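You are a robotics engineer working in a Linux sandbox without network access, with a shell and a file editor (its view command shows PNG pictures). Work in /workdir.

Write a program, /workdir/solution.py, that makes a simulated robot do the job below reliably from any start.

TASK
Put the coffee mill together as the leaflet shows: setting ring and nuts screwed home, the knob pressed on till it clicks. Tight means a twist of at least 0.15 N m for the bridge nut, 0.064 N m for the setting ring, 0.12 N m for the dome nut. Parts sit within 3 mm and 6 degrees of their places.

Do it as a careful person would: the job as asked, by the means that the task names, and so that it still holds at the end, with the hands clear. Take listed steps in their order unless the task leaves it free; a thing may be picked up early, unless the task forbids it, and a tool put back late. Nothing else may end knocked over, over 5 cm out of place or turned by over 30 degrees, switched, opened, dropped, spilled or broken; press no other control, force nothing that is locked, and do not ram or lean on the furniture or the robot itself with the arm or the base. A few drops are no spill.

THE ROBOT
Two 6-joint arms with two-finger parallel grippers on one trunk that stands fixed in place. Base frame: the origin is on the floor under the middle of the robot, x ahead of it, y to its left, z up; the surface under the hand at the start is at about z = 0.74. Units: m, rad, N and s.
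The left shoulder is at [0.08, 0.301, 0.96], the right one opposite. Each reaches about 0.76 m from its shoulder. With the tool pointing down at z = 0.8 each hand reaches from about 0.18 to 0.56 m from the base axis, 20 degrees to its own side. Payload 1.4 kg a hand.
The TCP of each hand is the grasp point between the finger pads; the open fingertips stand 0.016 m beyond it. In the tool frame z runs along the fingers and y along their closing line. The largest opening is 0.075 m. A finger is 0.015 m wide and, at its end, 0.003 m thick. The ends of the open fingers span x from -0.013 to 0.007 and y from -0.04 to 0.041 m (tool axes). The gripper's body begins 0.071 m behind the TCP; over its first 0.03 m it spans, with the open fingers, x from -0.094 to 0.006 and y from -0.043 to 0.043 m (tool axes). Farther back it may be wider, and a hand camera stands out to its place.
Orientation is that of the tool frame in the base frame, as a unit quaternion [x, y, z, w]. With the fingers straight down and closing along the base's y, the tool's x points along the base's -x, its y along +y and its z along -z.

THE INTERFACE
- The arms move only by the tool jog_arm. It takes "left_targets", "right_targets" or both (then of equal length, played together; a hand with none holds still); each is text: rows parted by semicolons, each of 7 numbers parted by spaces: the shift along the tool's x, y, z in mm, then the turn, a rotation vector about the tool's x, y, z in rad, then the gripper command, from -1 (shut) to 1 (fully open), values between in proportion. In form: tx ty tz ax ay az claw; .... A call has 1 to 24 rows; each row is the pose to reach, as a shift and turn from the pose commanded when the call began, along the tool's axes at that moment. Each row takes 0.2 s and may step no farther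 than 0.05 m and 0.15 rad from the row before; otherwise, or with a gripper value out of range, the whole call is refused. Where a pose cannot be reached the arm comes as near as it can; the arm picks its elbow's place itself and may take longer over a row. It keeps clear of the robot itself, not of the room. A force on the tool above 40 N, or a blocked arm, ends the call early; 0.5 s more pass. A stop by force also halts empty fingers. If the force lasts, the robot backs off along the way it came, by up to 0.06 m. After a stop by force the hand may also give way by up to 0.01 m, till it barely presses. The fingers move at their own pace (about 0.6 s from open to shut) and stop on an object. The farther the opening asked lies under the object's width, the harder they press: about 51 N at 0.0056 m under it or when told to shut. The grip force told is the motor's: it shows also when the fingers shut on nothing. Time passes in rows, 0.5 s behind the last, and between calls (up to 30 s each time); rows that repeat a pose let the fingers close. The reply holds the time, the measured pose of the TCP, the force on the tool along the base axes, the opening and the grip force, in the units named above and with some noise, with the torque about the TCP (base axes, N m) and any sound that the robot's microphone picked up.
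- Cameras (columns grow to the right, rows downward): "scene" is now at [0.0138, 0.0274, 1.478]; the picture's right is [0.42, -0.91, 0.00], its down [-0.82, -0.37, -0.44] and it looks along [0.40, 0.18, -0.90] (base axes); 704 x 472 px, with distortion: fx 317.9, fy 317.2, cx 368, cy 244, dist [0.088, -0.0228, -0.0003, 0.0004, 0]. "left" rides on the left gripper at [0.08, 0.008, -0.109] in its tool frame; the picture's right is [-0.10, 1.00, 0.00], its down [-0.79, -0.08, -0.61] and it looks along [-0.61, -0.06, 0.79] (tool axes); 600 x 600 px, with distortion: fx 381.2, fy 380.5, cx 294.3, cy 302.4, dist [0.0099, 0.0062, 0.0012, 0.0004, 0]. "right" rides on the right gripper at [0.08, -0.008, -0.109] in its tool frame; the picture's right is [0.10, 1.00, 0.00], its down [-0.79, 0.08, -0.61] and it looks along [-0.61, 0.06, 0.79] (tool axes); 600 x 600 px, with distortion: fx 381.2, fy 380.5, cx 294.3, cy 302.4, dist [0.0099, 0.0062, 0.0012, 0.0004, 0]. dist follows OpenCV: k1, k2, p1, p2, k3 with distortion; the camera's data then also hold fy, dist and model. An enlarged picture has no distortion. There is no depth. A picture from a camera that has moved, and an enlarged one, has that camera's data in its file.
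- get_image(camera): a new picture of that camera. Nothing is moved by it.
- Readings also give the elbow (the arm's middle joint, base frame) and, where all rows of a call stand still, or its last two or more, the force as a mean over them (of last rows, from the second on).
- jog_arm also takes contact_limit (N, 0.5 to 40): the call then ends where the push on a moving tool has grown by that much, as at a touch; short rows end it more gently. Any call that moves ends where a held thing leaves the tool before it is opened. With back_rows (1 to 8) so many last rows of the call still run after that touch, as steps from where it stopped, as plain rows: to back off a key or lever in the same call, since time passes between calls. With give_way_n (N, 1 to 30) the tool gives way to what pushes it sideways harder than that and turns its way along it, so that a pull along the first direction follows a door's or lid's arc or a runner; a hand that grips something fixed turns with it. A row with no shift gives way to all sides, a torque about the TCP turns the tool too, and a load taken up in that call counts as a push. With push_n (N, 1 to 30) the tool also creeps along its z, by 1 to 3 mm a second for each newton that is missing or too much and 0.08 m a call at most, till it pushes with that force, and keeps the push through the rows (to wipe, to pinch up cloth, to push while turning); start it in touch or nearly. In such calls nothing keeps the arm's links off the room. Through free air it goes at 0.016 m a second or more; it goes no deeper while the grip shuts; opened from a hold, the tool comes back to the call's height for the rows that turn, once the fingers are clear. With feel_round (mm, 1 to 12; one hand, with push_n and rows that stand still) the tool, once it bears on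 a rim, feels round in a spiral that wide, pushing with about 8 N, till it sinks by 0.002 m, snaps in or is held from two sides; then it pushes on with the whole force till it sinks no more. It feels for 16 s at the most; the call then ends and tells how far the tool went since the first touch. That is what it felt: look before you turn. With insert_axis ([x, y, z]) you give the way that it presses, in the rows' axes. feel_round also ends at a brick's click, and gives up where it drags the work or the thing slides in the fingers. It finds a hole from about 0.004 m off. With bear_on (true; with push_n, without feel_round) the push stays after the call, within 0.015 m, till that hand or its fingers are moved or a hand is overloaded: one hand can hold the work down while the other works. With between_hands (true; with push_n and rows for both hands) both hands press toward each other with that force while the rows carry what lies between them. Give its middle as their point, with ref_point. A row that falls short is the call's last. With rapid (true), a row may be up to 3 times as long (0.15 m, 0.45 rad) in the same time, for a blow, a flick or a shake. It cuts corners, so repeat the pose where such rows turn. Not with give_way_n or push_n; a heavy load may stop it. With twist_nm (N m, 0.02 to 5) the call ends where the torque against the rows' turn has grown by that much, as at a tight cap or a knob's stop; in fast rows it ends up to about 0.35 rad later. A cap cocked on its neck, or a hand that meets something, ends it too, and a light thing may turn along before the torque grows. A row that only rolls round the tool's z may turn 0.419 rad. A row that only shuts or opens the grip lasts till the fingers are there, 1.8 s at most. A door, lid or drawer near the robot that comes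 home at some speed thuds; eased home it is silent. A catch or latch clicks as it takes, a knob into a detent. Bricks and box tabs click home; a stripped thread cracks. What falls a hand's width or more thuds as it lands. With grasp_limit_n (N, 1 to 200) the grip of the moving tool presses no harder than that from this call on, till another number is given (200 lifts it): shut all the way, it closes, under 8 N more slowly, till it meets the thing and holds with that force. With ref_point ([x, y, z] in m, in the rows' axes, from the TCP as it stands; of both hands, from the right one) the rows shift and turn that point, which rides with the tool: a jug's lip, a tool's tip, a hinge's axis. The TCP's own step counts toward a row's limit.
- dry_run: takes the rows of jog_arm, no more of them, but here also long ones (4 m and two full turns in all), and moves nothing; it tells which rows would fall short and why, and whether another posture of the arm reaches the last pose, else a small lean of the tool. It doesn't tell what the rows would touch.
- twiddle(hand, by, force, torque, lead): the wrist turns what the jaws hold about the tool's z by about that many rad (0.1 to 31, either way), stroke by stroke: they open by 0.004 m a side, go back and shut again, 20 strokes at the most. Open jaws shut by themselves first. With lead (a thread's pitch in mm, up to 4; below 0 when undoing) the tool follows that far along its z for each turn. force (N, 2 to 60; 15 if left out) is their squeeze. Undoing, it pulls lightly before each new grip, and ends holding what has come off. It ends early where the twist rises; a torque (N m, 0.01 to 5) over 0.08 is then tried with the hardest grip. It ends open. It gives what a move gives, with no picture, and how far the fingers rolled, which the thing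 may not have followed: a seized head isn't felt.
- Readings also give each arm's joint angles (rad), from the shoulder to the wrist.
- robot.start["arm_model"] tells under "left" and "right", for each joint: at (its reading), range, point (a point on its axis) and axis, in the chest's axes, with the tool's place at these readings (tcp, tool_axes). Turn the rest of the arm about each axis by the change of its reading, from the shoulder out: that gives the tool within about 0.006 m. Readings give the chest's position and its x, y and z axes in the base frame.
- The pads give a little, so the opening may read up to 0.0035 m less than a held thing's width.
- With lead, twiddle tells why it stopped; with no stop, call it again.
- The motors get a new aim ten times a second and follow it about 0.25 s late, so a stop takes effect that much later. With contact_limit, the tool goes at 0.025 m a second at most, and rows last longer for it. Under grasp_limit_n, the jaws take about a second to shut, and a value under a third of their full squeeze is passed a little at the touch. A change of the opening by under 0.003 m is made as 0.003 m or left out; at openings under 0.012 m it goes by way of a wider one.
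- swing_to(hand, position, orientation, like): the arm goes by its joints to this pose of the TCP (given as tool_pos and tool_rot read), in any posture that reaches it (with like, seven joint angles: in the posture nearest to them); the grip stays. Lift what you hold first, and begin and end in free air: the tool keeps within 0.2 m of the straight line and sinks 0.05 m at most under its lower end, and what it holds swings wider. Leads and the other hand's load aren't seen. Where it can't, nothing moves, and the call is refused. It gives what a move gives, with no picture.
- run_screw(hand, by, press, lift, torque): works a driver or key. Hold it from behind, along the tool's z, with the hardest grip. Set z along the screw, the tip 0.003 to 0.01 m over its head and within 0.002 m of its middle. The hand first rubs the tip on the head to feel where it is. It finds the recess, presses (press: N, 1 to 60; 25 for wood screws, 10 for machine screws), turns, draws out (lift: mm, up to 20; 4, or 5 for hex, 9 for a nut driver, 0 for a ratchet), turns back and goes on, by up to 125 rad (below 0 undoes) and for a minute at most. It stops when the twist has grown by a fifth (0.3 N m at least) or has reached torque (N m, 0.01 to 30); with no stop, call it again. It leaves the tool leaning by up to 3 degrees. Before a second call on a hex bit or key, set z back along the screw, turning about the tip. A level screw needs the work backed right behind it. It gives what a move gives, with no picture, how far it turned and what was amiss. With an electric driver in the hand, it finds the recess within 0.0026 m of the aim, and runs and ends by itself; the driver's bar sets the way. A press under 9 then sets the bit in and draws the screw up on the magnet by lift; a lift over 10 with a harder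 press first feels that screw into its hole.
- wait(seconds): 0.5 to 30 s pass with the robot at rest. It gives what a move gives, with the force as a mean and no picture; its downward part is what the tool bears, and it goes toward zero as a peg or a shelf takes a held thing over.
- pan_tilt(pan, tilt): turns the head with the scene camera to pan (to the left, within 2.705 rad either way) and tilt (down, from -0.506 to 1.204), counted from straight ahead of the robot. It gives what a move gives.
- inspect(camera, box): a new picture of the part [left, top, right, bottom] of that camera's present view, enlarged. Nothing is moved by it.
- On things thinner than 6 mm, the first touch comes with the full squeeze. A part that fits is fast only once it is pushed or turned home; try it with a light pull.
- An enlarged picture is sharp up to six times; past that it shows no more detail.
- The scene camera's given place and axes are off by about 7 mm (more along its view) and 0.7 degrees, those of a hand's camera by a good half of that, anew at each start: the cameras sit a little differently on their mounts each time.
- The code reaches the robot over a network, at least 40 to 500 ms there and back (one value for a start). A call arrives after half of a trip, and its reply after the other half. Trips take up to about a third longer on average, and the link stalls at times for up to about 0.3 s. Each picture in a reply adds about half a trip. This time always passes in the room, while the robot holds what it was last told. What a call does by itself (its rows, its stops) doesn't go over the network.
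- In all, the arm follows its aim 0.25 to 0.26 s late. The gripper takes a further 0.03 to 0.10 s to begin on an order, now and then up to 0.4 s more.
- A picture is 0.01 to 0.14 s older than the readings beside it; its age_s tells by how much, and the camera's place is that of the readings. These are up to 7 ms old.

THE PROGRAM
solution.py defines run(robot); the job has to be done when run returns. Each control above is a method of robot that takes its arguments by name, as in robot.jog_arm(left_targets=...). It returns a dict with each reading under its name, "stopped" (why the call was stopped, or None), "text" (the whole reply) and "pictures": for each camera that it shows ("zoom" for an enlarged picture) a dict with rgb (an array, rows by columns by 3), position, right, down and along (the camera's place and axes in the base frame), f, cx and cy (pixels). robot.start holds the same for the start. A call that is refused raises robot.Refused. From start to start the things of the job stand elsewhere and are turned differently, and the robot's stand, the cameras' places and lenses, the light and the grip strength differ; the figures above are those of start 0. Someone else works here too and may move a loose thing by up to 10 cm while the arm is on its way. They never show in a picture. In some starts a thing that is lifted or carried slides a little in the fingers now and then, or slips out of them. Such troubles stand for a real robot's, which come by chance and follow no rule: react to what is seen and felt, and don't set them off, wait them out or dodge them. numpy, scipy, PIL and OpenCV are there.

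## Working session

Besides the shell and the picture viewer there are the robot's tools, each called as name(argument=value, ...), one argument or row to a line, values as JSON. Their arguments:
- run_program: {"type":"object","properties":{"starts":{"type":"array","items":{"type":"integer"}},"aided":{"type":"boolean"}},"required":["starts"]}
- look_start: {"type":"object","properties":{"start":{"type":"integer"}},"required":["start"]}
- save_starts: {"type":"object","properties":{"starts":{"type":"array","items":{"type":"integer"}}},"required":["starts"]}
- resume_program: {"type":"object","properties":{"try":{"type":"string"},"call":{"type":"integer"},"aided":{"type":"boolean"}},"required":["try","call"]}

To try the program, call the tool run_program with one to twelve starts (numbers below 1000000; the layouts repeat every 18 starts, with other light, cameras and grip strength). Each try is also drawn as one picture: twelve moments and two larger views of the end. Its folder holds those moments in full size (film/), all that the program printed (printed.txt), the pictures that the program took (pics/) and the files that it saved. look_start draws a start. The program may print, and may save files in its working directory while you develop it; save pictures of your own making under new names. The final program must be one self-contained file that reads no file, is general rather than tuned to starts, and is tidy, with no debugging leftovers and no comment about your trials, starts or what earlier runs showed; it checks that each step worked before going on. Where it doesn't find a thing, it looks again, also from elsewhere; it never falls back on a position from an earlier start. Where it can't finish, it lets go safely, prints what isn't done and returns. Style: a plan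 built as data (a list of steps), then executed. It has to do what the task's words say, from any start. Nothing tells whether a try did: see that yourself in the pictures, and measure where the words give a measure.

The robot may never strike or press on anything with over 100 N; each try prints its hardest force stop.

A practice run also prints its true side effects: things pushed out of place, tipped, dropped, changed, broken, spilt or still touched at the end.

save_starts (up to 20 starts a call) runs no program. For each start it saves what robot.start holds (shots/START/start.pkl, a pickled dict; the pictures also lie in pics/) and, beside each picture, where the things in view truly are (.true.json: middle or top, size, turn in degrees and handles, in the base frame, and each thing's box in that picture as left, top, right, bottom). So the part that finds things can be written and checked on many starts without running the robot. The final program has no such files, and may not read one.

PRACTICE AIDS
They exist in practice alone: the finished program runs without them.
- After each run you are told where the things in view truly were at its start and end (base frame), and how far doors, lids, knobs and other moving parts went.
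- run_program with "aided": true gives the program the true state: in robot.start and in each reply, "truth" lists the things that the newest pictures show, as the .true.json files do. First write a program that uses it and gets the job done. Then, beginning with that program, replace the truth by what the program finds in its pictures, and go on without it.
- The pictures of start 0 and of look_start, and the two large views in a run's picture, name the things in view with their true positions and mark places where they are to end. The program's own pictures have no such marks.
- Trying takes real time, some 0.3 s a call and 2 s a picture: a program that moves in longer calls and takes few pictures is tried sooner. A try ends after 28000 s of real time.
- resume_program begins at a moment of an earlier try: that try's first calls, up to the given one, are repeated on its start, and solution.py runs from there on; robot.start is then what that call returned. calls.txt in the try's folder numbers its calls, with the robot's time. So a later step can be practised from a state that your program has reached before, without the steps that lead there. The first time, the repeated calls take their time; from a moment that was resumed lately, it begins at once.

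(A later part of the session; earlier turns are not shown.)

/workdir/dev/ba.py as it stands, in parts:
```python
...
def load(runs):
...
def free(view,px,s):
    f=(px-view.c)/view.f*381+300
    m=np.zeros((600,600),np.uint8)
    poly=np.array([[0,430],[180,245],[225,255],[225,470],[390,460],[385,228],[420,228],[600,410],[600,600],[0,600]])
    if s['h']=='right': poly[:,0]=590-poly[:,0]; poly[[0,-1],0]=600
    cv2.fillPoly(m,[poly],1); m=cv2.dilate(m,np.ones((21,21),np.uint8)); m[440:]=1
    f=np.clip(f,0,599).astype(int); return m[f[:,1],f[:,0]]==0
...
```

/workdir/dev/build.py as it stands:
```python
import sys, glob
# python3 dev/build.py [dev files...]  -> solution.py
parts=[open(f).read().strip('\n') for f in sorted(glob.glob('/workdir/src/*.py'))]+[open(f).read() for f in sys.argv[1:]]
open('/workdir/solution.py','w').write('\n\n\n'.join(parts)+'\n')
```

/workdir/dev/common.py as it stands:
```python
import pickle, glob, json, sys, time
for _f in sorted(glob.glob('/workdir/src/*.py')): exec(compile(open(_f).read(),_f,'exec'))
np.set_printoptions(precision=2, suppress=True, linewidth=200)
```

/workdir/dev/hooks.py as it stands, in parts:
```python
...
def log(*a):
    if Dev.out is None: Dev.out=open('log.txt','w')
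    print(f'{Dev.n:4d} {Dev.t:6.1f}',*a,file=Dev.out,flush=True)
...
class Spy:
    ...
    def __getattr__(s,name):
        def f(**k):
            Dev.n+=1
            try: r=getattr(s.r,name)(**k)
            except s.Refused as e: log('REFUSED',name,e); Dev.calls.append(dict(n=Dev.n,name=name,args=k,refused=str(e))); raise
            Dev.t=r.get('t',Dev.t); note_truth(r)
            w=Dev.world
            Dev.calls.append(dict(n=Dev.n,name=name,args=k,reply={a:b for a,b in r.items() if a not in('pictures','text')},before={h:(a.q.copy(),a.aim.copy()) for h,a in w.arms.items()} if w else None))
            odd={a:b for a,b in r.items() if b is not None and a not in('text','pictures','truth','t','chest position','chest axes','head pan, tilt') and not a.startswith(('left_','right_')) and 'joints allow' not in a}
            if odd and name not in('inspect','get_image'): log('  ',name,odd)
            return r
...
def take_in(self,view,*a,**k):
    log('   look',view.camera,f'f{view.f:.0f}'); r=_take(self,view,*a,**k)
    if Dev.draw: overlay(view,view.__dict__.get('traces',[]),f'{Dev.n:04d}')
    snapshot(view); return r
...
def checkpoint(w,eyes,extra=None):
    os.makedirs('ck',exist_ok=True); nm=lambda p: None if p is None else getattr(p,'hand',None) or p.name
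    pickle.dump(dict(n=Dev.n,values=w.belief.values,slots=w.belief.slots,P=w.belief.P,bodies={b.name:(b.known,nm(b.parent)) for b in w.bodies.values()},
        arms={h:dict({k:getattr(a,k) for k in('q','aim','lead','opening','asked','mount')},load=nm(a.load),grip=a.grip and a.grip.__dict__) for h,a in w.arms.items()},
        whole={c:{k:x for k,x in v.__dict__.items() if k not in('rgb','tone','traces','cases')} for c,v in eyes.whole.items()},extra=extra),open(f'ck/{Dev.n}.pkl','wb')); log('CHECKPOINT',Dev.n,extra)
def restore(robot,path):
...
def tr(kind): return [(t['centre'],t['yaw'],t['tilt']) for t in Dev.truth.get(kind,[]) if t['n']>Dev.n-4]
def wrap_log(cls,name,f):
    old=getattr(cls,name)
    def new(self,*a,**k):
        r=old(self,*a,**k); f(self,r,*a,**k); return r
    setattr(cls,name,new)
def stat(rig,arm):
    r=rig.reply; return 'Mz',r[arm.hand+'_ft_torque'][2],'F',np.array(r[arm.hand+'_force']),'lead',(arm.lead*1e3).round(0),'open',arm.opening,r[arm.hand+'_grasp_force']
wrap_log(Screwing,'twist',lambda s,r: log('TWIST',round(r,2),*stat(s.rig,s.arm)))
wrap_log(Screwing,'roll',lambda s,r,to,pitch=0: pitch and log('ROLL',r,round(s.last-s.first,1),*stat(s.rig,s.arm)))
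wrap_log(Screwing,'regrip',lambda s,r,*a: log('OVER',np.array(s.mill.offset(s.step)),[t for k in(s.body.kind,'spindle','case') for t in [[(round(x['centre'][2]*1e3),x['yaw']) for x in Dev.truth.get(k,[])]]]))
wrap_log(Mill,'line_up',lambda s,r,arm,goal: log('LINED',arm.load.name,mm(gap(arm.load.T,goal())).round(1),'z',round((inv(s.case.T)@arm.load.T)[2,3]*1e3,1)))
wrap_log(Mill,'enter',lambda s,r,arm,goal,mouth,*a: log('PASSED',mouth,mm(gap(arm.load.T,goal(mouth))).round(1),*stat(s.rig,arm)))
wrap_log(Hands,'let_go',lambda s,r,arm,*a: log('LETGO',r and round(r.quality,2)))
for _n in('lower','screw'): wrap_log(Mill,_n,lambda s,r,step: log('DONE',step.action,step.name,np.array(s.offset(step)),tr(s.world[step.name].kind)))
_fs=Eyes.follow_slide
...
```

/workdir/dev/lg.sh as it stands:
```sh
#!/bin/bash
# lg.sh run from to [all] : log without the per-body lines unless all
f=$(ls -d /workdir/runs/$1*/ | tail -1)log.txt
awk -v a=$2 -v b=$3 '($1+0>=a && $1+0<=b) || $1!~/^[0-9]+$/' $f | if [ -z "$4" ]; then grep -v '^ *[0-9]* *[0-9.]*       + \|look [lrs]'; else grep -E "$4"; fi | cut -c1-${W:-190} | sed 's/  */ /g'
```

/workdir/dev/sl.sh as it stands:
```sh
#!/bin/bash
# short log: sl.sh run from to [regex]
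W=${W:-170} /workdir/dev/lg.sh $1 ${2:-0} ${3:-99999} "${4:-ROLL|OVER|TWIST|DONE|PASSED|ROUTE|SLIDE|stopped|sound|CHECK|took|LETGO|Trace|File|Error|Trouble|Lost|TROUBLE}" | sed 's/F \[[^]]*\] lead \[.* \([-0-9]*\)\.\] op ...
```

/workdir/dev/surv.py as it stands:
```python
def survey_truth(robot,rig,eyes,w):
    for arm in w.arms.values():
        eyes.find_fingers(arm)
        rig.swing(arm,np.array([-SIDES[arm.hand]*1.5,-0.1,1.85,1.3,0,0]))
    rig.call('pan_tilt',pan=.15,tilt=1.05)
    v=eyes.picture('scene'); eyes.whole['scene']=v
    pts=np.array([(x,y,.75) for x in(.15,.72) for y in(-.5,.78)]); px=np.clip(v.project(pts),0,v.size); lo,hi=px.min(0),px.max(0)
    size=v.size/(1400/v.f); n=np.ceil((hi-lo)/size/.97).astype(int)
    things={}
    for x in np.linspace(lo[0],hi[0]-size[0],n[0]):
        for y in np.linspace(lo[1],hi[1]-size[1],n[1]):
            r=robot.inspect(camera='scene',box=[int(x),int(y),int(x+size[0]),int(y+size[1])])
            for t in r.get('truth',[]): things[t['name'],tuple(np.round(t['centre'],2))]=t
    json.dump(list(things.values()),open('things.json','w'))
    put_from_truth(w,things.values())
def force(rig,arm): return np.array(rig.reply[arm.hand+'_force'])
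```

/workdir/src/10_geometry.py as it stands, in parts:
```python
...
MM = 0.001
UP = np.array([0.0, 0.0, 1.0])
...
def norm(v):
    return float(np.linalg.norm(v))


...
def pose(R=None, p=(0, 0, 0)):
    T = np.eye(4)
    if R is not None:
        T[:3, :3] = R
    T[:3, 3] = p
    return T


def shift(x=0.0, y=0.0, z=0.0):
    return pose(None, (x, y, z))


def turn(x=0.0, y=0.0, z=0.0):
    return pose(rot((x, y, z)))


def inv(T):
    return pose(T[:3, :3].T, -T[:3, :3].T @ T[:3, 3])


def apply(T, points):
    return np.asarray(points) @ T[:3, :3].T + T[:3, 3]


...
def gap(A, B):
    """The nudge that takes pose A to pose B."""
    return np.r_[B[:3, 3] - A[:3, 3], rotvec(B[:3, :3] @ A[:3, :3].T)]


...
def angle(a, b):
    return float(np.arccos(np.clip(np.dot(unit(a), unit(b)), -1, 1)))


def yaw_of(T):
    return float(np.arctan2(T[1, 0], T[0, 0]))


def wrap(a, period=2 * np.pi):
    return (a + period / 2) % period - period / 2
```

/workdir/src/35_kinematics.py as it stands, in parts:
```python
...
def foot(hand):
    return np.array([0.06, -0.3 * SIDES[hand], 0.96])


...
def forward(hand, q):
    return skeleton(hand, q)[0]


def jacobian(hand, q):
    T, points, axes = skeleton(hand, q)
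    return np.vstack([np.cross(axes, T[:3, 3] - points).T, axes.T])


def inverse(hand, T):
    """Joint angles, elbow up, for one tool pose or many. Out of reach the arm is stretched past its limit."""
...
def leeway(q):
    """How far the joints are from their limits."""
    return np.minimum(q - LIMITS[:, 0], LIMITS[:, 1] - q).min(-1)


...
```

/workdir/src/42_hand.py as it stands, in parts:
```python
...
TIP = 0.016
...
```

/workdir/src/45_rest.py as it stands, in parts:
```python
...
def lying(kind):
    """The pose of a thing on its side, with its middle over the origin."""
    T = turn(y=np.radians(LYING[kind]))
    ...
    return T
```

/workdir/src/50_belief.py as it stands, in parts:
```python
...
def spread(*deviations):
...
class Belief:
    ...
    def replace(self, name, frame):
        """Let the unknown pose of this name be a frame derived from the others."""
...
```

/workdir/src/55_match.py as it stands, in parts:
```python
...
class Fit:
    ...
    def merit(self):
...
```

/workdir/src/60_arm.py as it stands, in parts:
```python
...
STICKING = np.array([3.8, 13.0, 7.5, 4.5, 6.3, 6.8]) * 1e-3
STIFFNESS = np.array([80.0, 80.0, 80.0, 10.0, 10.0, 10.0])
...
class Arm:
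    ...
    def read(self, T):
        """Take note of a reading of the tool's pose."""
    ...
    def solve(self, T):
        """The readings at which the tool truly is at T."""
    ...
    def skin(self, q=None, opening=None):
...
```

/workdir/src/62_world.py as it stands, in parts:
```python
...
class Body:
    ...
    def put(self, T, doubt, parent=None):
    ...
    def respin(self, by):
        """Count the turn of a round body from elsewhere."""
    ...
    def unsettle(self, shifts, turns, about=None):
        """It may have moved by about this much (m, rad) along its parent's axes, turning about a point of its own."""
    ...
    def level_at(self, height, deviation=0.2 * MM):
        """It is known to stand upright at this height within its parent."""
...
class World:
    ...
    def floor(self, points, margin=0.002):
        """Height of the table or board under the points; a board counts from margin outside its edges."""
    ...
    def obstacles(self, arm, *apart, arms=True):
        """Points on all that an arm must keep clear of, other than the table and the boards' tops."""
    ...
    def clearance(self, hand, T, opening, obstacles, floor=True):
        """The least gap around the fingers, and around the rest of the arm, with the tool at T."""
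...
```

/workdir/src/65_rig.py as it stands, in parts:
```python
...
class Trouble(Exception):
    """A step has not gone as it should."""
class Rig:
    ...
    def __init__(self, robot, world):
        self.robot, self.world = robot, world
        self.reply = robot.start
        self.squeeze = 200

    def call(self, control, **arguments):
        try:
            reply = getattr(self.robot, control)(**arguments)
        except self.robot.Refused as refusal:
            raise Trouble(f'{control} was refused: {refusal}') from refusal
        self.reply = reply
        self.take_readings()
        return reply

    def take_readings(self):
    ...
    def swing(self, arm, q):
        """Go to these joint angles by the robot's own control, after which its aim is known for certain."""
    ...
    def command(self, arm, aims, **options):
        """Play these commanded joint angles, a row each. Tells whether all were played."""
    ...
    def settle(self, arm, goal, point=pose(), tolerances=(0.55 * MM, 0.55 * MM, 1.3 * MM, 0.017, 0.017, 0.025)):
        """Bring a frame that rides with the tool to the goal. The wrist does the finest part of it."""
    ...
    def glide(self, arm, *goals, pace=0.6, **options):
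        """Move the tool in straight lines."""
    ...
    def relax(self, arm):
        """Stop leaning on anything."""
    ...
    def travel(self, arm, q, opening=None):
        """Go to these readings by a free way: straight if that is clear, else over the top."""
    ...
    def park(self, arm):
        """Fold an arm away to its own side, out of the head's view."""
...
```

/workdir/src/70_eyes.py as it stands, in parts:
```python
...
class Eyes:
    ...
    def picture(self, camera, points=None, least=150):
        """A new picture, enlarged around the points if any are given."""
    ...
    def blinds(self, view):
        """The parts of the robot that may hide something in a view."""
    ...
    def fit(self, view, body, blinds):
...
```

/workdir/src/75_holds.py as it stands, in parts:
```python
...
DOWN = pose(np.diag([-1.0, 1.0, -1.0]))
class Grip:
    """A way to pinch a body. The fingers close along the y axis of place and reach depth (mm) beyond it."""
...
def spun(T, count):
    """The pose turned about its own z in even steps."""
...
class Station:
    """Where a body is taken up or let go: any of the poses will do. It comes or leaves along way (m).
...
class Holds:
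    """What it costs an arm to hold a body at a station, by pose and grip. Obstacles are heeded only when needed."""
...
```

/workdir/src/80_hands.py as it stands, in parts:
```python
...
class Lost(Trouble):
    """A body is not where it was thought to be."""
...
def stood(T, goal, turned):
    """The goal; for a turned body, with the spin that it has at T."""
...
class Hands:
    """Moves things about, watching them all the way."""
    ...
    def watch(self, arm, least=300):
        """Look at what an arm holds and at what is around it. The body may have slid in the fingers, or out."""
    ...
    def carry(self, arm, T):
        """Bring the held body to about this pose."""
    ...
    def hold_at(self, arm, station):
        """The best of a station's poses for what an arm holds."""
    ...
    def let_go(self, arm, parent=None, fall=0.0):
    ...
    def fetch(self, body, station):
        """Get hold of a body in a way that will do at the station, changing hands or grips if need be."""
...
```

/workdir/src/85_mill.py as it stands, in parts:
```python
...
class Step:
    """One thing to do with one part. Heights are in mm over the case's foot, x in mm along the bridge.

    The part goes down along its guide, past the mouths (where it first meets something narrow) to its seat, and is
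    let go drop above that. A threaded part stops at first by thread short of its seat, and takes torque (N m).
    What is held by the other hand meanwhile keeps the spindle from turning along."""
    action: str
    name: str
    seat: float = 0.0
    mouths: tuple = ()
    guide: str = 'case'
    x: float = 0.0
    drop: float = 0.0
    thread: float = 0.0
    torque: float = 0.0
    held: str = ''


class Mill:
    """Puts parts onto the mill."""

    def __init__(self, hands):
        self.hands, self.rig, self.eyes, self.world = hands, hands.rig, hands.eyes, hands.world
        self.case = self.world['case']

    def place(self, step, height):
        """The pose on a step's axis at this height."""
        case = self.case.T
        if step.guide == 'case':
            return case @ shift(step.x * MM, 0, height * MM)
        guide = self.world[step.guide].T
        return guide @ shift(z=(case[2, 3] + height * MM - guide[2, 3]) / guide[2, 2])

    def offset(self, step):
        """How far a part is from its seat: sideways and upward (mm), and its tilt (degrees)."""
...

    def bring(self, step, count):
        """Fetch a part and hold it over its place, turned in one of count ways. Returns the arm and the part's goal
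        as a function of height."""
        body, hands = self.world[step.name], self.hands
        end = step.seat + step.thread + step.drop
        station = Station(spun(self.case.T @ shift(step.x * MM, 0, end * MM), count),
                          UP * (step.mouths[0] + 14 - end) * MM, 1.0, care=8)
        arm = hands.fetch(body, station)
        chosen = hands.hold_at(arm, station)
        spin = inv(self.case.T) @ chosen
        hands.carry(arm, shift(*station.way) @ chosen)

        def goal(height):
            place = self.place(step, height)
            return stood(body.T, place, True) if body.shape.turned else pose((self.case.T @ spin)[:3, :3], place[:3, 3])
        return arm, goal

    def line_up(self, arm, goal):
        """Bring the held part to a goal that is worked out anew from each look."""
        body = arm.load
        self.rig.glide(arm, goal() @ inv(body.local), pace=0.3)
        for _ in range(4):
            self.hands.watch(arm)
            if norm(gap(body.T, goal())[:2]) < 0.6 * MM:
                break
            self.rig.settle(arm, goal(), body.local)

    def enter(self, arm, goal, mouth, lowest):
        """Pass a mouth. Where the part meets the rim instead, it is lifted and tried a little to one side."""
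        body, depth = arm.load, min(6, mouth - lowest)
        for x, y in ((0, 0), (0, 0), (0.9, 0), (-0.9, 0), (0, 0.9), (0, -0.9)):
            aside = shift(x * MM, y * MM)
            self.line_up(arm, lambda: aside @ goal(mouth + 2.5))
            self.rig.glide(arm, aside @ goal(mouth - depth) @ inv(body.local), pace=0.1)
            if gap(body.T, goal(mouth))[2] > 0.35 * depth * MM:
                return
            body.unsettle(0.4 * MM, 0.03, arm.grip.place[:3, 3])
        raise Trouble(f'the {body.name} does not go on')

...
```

```bash
cd /workdir; cat > src/87_screw.py <<'E'
# ---------------------------------------------------------------- turning things on their axis

class Turning:
    """The left hand stands upright over a step's axis, its fingertips at a height, and turns what it pinches there."""

    def __init__(self, mill, step, body, width, tips):
        self.mill, self.rig, self.eyes, self.world, self.step = mill, mill.rig, mill.eyes, mill.world, step
        self.arm, self.helper = self.world.arms['left'], self.world.arms['right']
        self.body, self.width, self.opening, self.tips = body, width, width + 0.011, tips
        T = self.tool(0)
        self.rolls = np.arange(-24, 25) * 0.1 - inverse(self.arm.hand, T)[5]
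        self.tools = np.array([T @ turn(z=roll) for roll in self.rolls])
        self.reached = np.array([leeway(self.arm.solve(tool)) > 0.08 for tool in self.tools])
        things = self.world.obstacles(self.arm, mill.case, arms=False)
        self.reached = self.clear_of(things[things[:, 2] > T[2, 3] - TIP + 0.003])
        self.first, self.last = self.widest(self.reached)

    def tool(self, roll):
        """The tool's pose at this roll, which counts clockwise."""
        place = self.mill.place(self.step, self.tips()) @ shift(z=TIP)
        return pose(swing(UP, place[:3, 2]) @ DOWN[:3, :3], place[:3, 3]) @ turn(z=roll)

    def clear_of(self, obstacles):
        """Which rolls are reached with the hand clear of these obstacles."""
        def clear(tool):
            fingers, rest = self.world.clearance(self.arm.hand, tool, self.opening, obstacles, floor=False)
            return fingers > 0.002 and rest > 0.012
        return np.array([reached and clear(tool) for tool, reached in zip(self.tools, self.reached)])

    def widest(self, free):
        """The ends of the longest stroke within the free rolls."""
        runs = [list(run) for good, run in itertools.groupby(range(len(free)), free.__getitem__) if good]
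        best = max(runs, key=len, default=[0])
        return self.rolls[best[0]], self.rolls[best[-1]]

    def rolled(self):
        middle = (self.first + self.last) / 2
        return middle + yaw_of(inv(self.tool(middle)) @ self.arm.T)

    def roll(self, to, pitch=0.0, pace=1.7):
        now = self.rolled()
        rolls = np.linspace(now, to, int(abs(to - now)) + 2)[1:]
        return self.rig.glide(self.arm, *(self.tool(roll) @ shift(z=pitch * abs(roll - now) / (2 * np.pi)) for roll in rolls),
                              pace=pace, rapid=pace > 1)

    def come_down(self, roll):
        if abs(self.last - self.first) < 0.5:
            raise Trouble(f'the {self.body.name} is out of reach')
        self.rig.travel(self.arm, self.arm.solve(shift(z=0.035) @ self.tool(roll)), self.opening)
        if self.world[self.step.name] not in self.eyes.look(self.arm):
            raise Lost(self.world[self.step.name], 'is not on the mill')
        self.rig.glide(self.arm, self.tool(roll), pace=0.3)

    def look(self):
        self.world[self.step.name].unsettle((0.2 * MM, 0.2 * MM, 0.8 * MM), 0.01)
        self.world['spindle'].unsettle((0.2 * MM, 0.2 * MM, 0.3 * MM), 0.003)
        self.mill.case.unsettle((0.5 * MM, 0.5 * MM, 0), (0, 0, 0.008))
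        corners = apply(self.world[self.step.name].T, self.world[self.step.name].shape.corners)
        return self.eyes.take_in(self.eyes.picture(self.arm.hand, corners, 300))

    def regrip(self, roll, squeeze):
        rig, arm = self.rig, self.arm
        if not arm.asked:
            rig.grip(arm, self.opening, relaxed=True)
            self.roll(roll)
        self.look()
        rig.settle(arm, self.tool(roll), tolerances=(1.5 * MM, 1.5 * MM, 1.3 * MM, 0.03, 0.03, 0.06))
        rig.grip(arm, 0.0, squeeze)
        if abs(arm.opening - self.width) > 0.0045:
            raise Lost(self.body, 'is not between the fingers')

    def end_at(self, roll):
        self.roll(roll, pace=0.6)
        self.rig.settle(self.arm, self.tool(roll), tolerances=(2.5 * MM, 2.5 * MM, 2.5 * MM, 0.05, 0.05, 0.012))

    def withdraw(self, arm, opening):
        if not arm.asked:
            self.rig.grip(arm, opening, relaxed=True)
            self.rig.glide(arm, arm.T @ shift(z=-0.04), pace=0.4)

    def square(self, yaw):
        """Turn the spindle until its square is in line with yaw. Fingers that shut on its corners try again askew."""
        middle = (self.first + self.last) / 2
        roll = middle + wrap(yaw_of(self.tool(middle)) - yaw, np.pi / 2)
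        self.rig.park(self.helper)
        self.come_down(roll)
        try:
            for askew in (0.0, 0.7, 0.35):
                self.regrip(roll + askew * np.sign(middle - roll), 200)
                if self.arm.opening < self.width - 0.0006:
                    return self.end_at(roll)
            raise Trouble('the flats of the spindle are not found')
        finally:
            self.withdraw(self.arm, self.opening)

    def swivel(self, yaw):
        """Turn the spindle until the crank points along yaw."""
        crank, middle, most = self.world['crank'], (self.first + self.last) / 2, self.last - self.first - 0.4

        def miss():
            return np.clip(wrap(yaw_of(crank.T) - yaw), -most, most)

        self.rig.park(self.helper)
        self.come_down(middle - miss() / 2)
        try:
            self.regrip(middle - miss() / 2, 25)
            for doubt in (0.15, 0.03, 0.02):
                crank.unsettle(0, (0, 0, doubt), np.zeros(3))
                self.look()
                if abs(miss()) < 0.012:
                    break
                before = self.rolled()
                self.end_at(np.clip(before + miss(), self.first, self.last))
                crank.respin(before - self.rolled())
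        finally:
            self.withdraw(self.arm, self.opening)


# Where the other hand holds a part against the turning (mm), how wide it is there, and the squeeze (N).
STEADY = {'setting ring': ((0, 0, 3.5), 35.0, 14), 'crank': ((82, 0, 20), 5.4, 30)}
SQUARE = 6.0 * MM


class Screwing(Turning):
    """Runs a threaded part down in strokes, with a grip that slips at the seat, and then tightens it.

    The setting ring is held still instead, and the spindle is turned backward into it."""

    def __init__(self, mill, step):
        body = mill.world[step.name]
        self.backward = step.held == step.name
        self.sense = -1 if self.backward else 1

        def tips():
            above = np.clip(mill.offset(step)[1], 0, step.thread + 1)
            return step.seat + (above + 11.5 if self.backward else max(above + 1, 3.4))

        super().__init__(mill, step, body, SQUARE if self.backward else 2 * body.shape.high[0], tips)
        self.squeeze = 200 if self.backward else 0.3 / self.width

    def widest(self, free):
        return super().widest(free)[::self.sense]

    def steady(self):
        """Hold a part from the side with the other hand, so that as long a stroke as may be stays free."""
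        helper, body = self.helper, self.world[self.step.held]
        point, width, squeeze = STEADY[body.kind]
        place = pose(None, apply(body.T, np.array(point) * MM))
        grips = [Grip(body, pose(), width, 7, pitch, 0) for pitch in np.radians((-89, -83, -77, -68, -55, 50, 58, 66))]
        for grip in grips:
            grip.cost, grip.back = 0.0, 0.04
        holds = Holds(self.world, helper, Station(spun(place, 24), 0 * UP), grips, self.world.obstacles(helper, arms=False))
        strokes = {}
        while (at := holds.best()) not in strokes:
            if at is None:
                raise Trouble(f'the {body.name} cannot be held from the side')
            strokes[at] = self.widest(self.clear_of(helper.skin(helper.solve(holds.tools[at]), width * MM)))
            holds.costs[at] += 6 / (abs(np.ptp(strokes[at])) + 0.3) - 1.3
        self.first, self.last = strokes[at]
        grip = grips[at[1]]
        spin = inv(place) @ holds.tools[at]

        def tool(back=0.0):
            return pose(None, apply(body.T, np.array(point) * MM)) @ spin @ shift(z=-back)

        self.rig.park(self.arm)
        self.rig.travel(helper, helper.solve(tool(grip.back)), grip.opening)
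        for back in (grip.back, 0.02, 0.0):
            self.rig.glide(helper, tool(back), pace=0.4)
            self.eyes.look(helper)
            self.rig.settle(helper, tool(back), tolerances=(2 * MM, 2 * MM, 1.5 * MM, 0.04, 0.04, 0.04))
        self.rig.grip(helper, 0.0, squeeze)
        if abs(helper.opening - grip.width) > 0.004:
            raise Lost(body, 'is not between the fingers')
        if not body.shape.turned:
            body.unsettle(0, (0, 0, 0.03), np.zeros(3))

    def twist(self):
        """The torque that the tool puts on the part (N m), less the wrist's own friction."""
        return self.sense * self.rig.reply[self.arm.hand + '_ft_torque'][2] - STICKING[5] * STIFFNESS[5]

    def tighten(self):
        """Turn on in small steps with the hardest grip, bearing down. Tells whether the torque was reached."""
        rig, arm, twists = self.rig, self.arm, [0.0]
        self.regrip(self.first, 200)
        T, down = forward(arm.hand, arm.q), jacobian(arm.hand, arm.q)[2] * (0 if self.step.held else -4) / STIFFNESS
        for roll in np.arange(0.02, min(abs(self.last - self.first), 0.9), 0.035 if self.step.torque > 0.2 else 0.025):
            rig.command(arm, [inverse(arm.hand, T @ turn(z=self.sense * roll)) + down] * 2)
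            twists.append(self.twist())
            if np.mean(twists[-2:]) > self.step.torque:
                return True
            if roll > 0.25 and max(twists) < 0.06:
                break
        return False

    def strokes(self):
        rig, arm, helper, step = self.rig, self.arm, self.helper, self.step
        self.come_down(self.first)
        stroke, holding = abs(self.last - self.first), forward(helper.hand, helper.q)
        for turns in np.arange(0, 2 * step.thread / step.pitch + 2, stroke / (2 * np.pi)):
            if self.backward:
                sunk = shift(z=-min(turns * step.pitch, step.thread - 1) * MM) @ holding
                rig.press(helper, -1.5 * UP, inverse(helper.hand, sunk), rows=1)
            self.regrip(self.first, self.squeeze)
            whole = self.roll(self.last, 0.0 if self.backward else step.pitch * MM)
            if whole and self.twist() + self.sense * arm.lead[5] * STIFFNESS[5] < 0.21:
                continue
            if self.backward:
                rig.grip(helper, 0.0, 200)
            if self.tighten():
                return
            if self.backward:
                rig.grip(helper, 0.0, STEADY[step.held][2])
        raise Trouble(f'the {step.name} does not get tight')

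    def run(self):
        body, step = self.body, self.step
        try:
            if step.held:
                self.steady()
            else:
                self.rig.park(self.helper)
            self.strokes()
        finally:
            self.withdraw(self.arm, self.opening)
            self.withdraw(self.helper, self.helper.opening + 0.014)
        self.mill.case.unsettle((1.5 * MM, 1.5 * MM, 0), (0, 0, 0.02))
        self.world['crank'].unsettle(0, (0, 0, 0.05), np.zeros(3)) if step.held == 'crank' else None
        body.unsettle((0.2 * MM, 0.2 * MM, 2.5 * MM), 0.01)
        self.eyes.look(self.arm)
        self.eyes.look(self.arm, body)
        if self.mill.offset(step)[1] > 2.5:
            raise Trouble(f'the {body.name} is tight before it is home')
        body.level_at(step.seat * MM, 0.3 * MM)
E
python3 - <<'E'
import re
p='/workdir/src/85_mill.py'; s=open(p).read()
s=s.replace("""    thread: float = 0.0
    torque""","""    thread: float = 0.0
    pitch: float = 0.0
    torque""")
s=s.replace("""        return guide @ shift(z=(case[2, 3] + height * MM - guide[2, 3]) / guide[2, 2])""",
"""        guide = guide @ shift(step.x * MM)
        return guide @ shift(z=(case[2, 3] + height * MM - guide[2, 3]) / guide[2, 2])""")
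a=s.index("    def bring(self"); b=s.index("    def line_up")
s=s[:a]+'''    def station(self, step, spins):
        """Where a part is let go, turned in any of these ways against the case."""
        end = step.seat + step.thread + step.drop
        place = pose(self.case.T[:3, :3], self.place(step, end)[:3, 3])
        return Station([place @ turn(z=spin) for spin in spins], UP * (step.mouths[0] + 14 - end) * MM, 1.0, care=8)

    def bring(self, step, spins):
        """Fetch a part and hold it over its place. Returns the arm, and the part's goal as a function of height."""
        body, hands, station = self.world[step.name], self.hands, self.station(step, spins)
        arm = hands.fetch(body, station)
        chosen = hands.hold_at(arm, station)
        spin = inv(self.case.T) @ chosen
        hands.carry(arm, shift(*station.way) @ chosen)

        def goal(height):
            place = self.place(step, height)
            return stood(body.T, place, True) if body.shape.turned else pose((self.case.T @ spin)[:3, :3], place[:3, 3])
        return arm, goal

'''+s[b:]
a=s.index("    def enter(self")
s=s[:a]+'''    def enter(self, arm, goal, mouth, lowest, keyed=False):
        """Pass a mouth. Where the part meets the rim instead, it is lifted and tried a little to one side."""
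        body, depth = arm.load, min(6, mouth - lowest)
        for x, y in ((0, 0), (0, 0), (0.9, 0), (-0.9, 0), (0, 0.9), (0, -0.9)):
            aside = shift(x * MM, y * MM)
            self.line_up(arm, lambda: aside @ goal(mouth + 2.5))
            for twist in (0.0, 0.2, -0.2) if keyed else (0.0,):
                self.rig.glide(arm, aside @ goal(mouth - depth) @ turn(z=twist) @ inv(body.local), pace=0.1)
                if gap(body.T, goal(mouth))[2] > 0.35 * depth * MM:
                    return
            body.unsettle(0.4 * MM, 0.03, arm.grip.place[:3, 3])
        raise Trouble(f'the {body.name} does not go on')

    def lower(self, step, spins=None):
        """Lower a part onto its seat, or onto the start of its thread."""
        body = self.world[step.name]
        arm, goal = self.bring(step, spins or (ALL_ROUND if body.shape.turned else (0, np.pi)))
        lowest = step.seat + step.thread + step.drop - 2
        for mouth in step.mouths:
            self.enter(arm, goal, mouth, lowest - 1, keyed=body.kind == 'crank' and mouth == step.mouths[-1])
        self.rig.glide(arm, goal(lowest) @ inv(body.local), pace=0.15)
        self.hands.watch(arm)
        self.release(arm, step)

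    def release(self, arm, step):
        body, rest = arm.load, step.seat + step.thread
        fall = max(self.offset(step)[1] - step.thread, 0) * MM
        parent = self.world['crank' if step.guide == 'crank' else 'case']
        if step.guide == 'spindle':
            self.world['spindle'].unsettle((0.3 * MM, 0.3 * MM, 0.1 * MM), 0.005)
        if step.guide == 'crank':
            parent.unsettle(0, (0, 0, 0.04), np.zeros(3))
        if not self.hands.let_go(arm, parent, min(fall, 0.006)):
            raise Lost(body, 'is not seen on its seat')
        aside, above, tilt = self.offset(step)
        if aside > 2.6 or above > step.thread + 2 or tilt > 5 + step.thread:
            raise Trouble(f'the {body.name} does not sit right')
        if not step.thread and parent is self.case:
            body.level_at(rest * MM, 0.3 * MM)

    def screw(self, step):
        Screwing(self, step).run()

    def toward_helper(self):
        """The diagonal of the case that points most nearly to the right arm. A push on the crank there cannot tip it."""
        way = apply(inv(self.case.T), foot('right'))
        return np.pi / 4 + np.pi / 2 * np.floor(np.arctan2(way[1], way[0]) / (np.pi / 2))

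    def key(self, step):
        """Turn the spindle's square to suit the crank, and lower the crank onto it."""
        spin, spindle = self.toward_helper(), self.world['spindle']
        Turning(self, Step('', 'spindle', guide='spindle'), spindle, SQUARE, lambda: step.seat + 2.5).square(
            yaw_of(self.case.T) + spin)
        self.lower(step, [spin])

    def press(self, step):
        """Press a part on, harder and harder, until it clicks."""
        rig, body = self.rig, self.world[step.name]
        arm, goal = self.bring(step, ALL_ROUND)
        self.enter(arm, goal, step.mouths[0], step.seat)
        rig.heard = ''
        rig.grip(arm, 0.0, 200)
        rig.glide(arm, goal(step.seat) @ inv(body.local), pace=0.15)
        for force in (8, 14, 20, 26, 32):
            if 'click' not in rig.heard:
                rig.press(arm, -force * UP)
        rig.relax(arm)
        self.hands.watch(arm)
        self.release(arm, step)
        if 'click' not in rig.heard:
            raise Trouble(f'the {body.name} has not clicked')

    def point(self, step):
        """Turn the crank by the dome nut until it lies along the bridge, as the leaflet shows it."""
        crank, nut = self.world['crank'], self.world['dome nut']
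        for _ in range(4):
            if abs(wrap(yaw_of(crank.local))) < 0.022:
                return
            Turning(self, step, nut, 2 * nut.shape.high[0], lambda: step.seat).swivel(yaw_of(self.case.T))
            crank.unsettle(0, (0, 0, 0.04), np.zeros(3))
            self.eyes.look(self.world.arms['left'])
        raise Trouble('the crank does not stay along the bridge')
'''
s=s.replace("class Mill:","ALL_ROUND = np.arange(24) * np.pi / 12\n\n\nclass Mill:")
open(p,'w').write(s)
p='/workdir/src/65_rig.py'; s=open(p).read()
s=s.replace("        self.squeeze = 200\n","        self.heard = ''\n")
s=s.replace("        self.reply = reply\n        self.take_readings()","        self.reply = reply\n        self.heard += str(reply.get('sound') or '')\n        self.take_readings()")
open(p,'w').write(s)
E
grep -n "sound" -r runs/*/log.txt | head -5; python3 - <<'E'
import pickle
c=pickle.load(open('/workdir/runs/020_start14/calls.pkl','rb'))
print(set(k for x in c for k in x.get('reply',{})))
E
```

```text
{'stopped', 'right_tool_pos', "left joints allow a turn about the tool's z of", '2.00 times; it has an f, cx and cy of its own', 't', "right joints allow a turn about the tool's z of", 'chest position', 'left_elbow', 'right_tool_rot', 'right_width', 'left_tool_pos', 'left_ft_torque', 'left_grasp_force', 'left_width', 'stops so far', 'right_mean force', 'left_mean force', 'left_joint angles', 'left_tool_rot', 'right_joint angles', 'head pan, tilt', 'left_force', 'chest axes', 'right_elbow', 'right_ft_torque', 'truth', 'taken', 'right_grasp_force', 'right_force'}
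```

```bash
cd /workdir; sed -i "s/self.heard += str(reply.get('sound') or '')/self.heard += reply['text']/" src/65_rig.py
python3 - <<'E'
p='/workdir/dev/hooks.py'; s=open(p).read()
s=s.replace("wrap_log(Screwing,'roll',lambda s,r,to,pitch=0: pitch and log(","wrap_log(Screwing,'roll',lambda s,r,to,pitch=0,pace=0: pitch and log(")
s=s.replace("for _n in('lower','screw'): wrap_log(Mill,_n,lambda s,r,step: log(","for _n in('lower','screw','press','point'): wrap_log(Mill,_n,lambda s,r,step,*a: log(")
s=s.replace("lambda s,r,arm,goal,mouth,*a: log('PASSED'","lambda s,r,arm,goal,mouth,*a,**k: log('PASSED'")
s+='''wrap_log(Rig,'press',lambda s,r,arm,force,*a,**k: norm(force)>2 and log('PRESS',force,r,arm.T[:3,3]*1e3,*stat(s,arm)))
wrap_log(Turning,'end_at',lambda s,r,roll: log('ENDAT',round(roll,2),round(s.rolled(),2),s.arm.opening,tr('spindle'),tr('crank'),np.degrees(yaw_of(s.arm.T))))
_steady=Screwing.steady
def steady(self):
    t=time.process_time(); _steady(self); log('STEADY',self.first,self.last,self.helper.q,'lean',np.degrees(angle(self.helper.T[:3,2],-UP)),self.helper.opening,time.process_time()-t)
Screwing.steady=steady
'''
open(p,'w').write(s)
E
cat > dev/exp11.py <<'E'
STEPS=[Step('screw','setting ring',127,guide='spindle',thread=5.5,pitch=1.25,torque=.12,held='setting ring'),
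 Step('lower','lock washer',136,(156.5,147),'spindle',drop=1),
 Step('key','crank',138,(156.5,147),'spindle'),
 Step('lower','dome nut',147.5,(156.5,),'spindle',thread=5.5),
 Step('screw','dome nut',147.5,guide='spindle',thread=5.5,pitch=1.0,torque=.19,held='crank'),
 Step('press','knob',147,(164.6,),'crank',x=82),
 Step('point','dome nut',151,guide='spindle')]
@guarded
def run(robot):
    w,rig,eyes,_=restore(robot,'/workdir/runs/018_start14/ck/724.pkl'); h=Hands(rig,eyes); m=Mill(h); arm=w.arms['left']
    log([b.name for b in w.bodies.values() if not b.known])
    if not w['knob'].known:
        t=[t for t in json.load(open('/workdir/runs/015_start14/things.json')) if t['name']=='crank knob'][0]; log(t)
    for st in STEPS[:5]:
        getattr(m,st.action)(st); checkpoint(w,eyes,st.name)
E
python3 -c "
import json
for t in json.load(open('/workdir/runs/015_start14/things.json')):
    if t['name'] in('crank knob','grounds drawer'): print(t)"
sed -i 's/ROLL|OVER|TWIST|DONE/ROLL|OVER|TWIST|PRESS|ENDAT|STEADY|DONE/' dev/sl.sh
python3 dev/build.py dev/hooks.py dev/surv.py dev/exp11.py && python3 -c "import solution"
```

```text
{'name': 'grounds drawer', 'centre': [0.404, 0.56, 0.77], 'size': [0.1, 0.123, 0.044], 'yaw': 150.0, 'tilt': 7, 'foot_top_z': [0.738, 0.802]}
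{'name': 'crank knob', 'centre': [0.318, -0.106, 0.762], 'size': [0.028, 0.028, 0.035], 'yaw': 146.0, 'tilt': 76, 'foot_top_z': [0.739, 0.786]}
```

```bash
cd /workdir; cat >> dev/surv.py <<'E'
def find_near(rig,eyes,w,name,at,poses):
    body=w[name]
    for arm in w.arms.values(): rig.park(arm)
    view=eyes.picture('scene',np.array(at)+np.array([(-.05,-.05,0),(.05,.05,0),(.05,-.05,0),(-.05,.05,0)]),100); blinds=eyes.blinds(view); res=[]
    for T in poses:
        body.put(T,spread(.003,.003,.0005,.05,.05,.25)); fit=eyes.fit(view,body,blinds)[1]; res.append(fit.merit() if fit else -1)
    log('FIND',np.array(res)); body.put(poses[int(np.argmax(res))],spread(.003,.003,.0005,.05,.05,.25)); eyes.take_in(view)
E
cat >> dev/exp11.py <<'E'
    find_near(rig,eyes,w,'knob',(.318,-.106,.762),[T@lying('knob') for T in spun(shift(.318,-.106,.75),12)]); checkpoint(w,eyes,'found')
    for st in STEPS[5:]:
        getattr(m,st.action)(st); checkpoint(w,eyes,st.name)
E
sed -i "s/            if odd and name not in('inspect','get_image'): log('  ',name,odd)/            if odd and name not in('inspect','get_image'): log('  ',name,odd)\n            if 'click' in r.get('text',''): log('CLICK',r['text'][-300:])/" dev/hooks.py
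python3 dev/build.py dev/hooks.py dev/surv.py dev/exp11.py && python3 -c "import solution"
```

```text
(no output)
```

resume_program(
  try="018_start14",
  call=724,
  aided=true,
)

```text
start 14: the program ran to its end; ended at 1690 s after 204 calls; force stops 0; side effects: mill nut0 is still touched; picture: runs/021_start14/film.png
truly, at the start (base frame, m): mill case middle [0.307, 0.142, 0.804], turned -108.0 degrees; grounds drawer middle [0.404, 0.56, 0.77], turned 150.0 degrees; ring burr middle [0.45, 0.431, 0.759], turned -123.0 degrees; burr spindle middle [0.344, 0.369, 0.802], turned -119.0 degrees; mill funnel middle [0.271, 0.476, 0.768], turned -90.0 degrees; bearing bridge middle [0.289, 0.338, 0.763], turned -90.0 degrees; spindle bush middle [0.475, -0.077, 0.757], turned -106.0 degrees; thrust washer middle [0.454, -0.152, 0.76], turned -106.0 degrees; lock washer middle [0.39, -0.054, 0.76], turned -106.0 degrees; mill crank middle [0.359, -0.167, 0.772], turned -106.0 degrees; bridge nut middle [0.228, 0.398, 0.755], turned -27.0 degrees; setting ring middle [0.413, -0.2, 0.754], turned 130.0 degrees; dome nut middle [0.263, -0.094, 0.758], turned 11.0 degrees; crank knob middle [0.318, -0.106, 0.762], turned 146.0 degrees; burr parts board middle [0.355, 0.4, 0.749], turned -90.0 degrees; crank parts board middle [0.361, -0.141, 0.752], turned -106.0 degrees
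truly, at the end (base frame, m): mill case middle [0.311, 0.143, 0.804], turned -109.0 degrees; grounds drawer middle [0.404, 0.56, 0.77], turned 150.0 degrees; ring burr middle [0.31, 0.144, 0.811], turned -138.0 degrees; burr spindle middle [0.311, 0.144, 0.845], turned -7.0 degrees; mill funnel middle [0.311, 0.144, 0.83], turned -154.0 degrees; bearing bridge middle [0.31, 0.143, 0.852], turned -110.0 degrees; spindle bush middle [0.311, 0.143, 0.857], turned -121.0 degrees; thrust washer middle [0.311, 0.143, 0.866], turned -103.0 degrees; lock washer middle [0.39, -0.054, 0.76], turned -106.0 degrees; mill crank middle [0.358, -0.167, 0.772], turned -106.0 degrees; bridge nut middle [0.294, 0.095, 0.862], turned -139.0 degrees; bridge nut middle [0.328, 0.192, 0.862], turned 46.0 degrees; setting ring middle [0.311, 0.144, 0.872], turned -36.0 degrees; crank knob middle [0.318, -0.106, 0.762], turned 146.0 degrees; crank parts board middle [0.361, -0.141, 0.752], turned -106.0 degrees; burr parts board middle [0.355, 0.4, 0.749], turned -90.0 degrees
    ~~~~~~~~~~~~~~~~~~~~~~~~^^
  File "solution.py", line 2014, in run
    raise Trouble(f'the {body.name} is tight before it is home')
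<run_path>.Trouble: the setting ring is tight before it is home

928 cpu 12 t 1688.9
```

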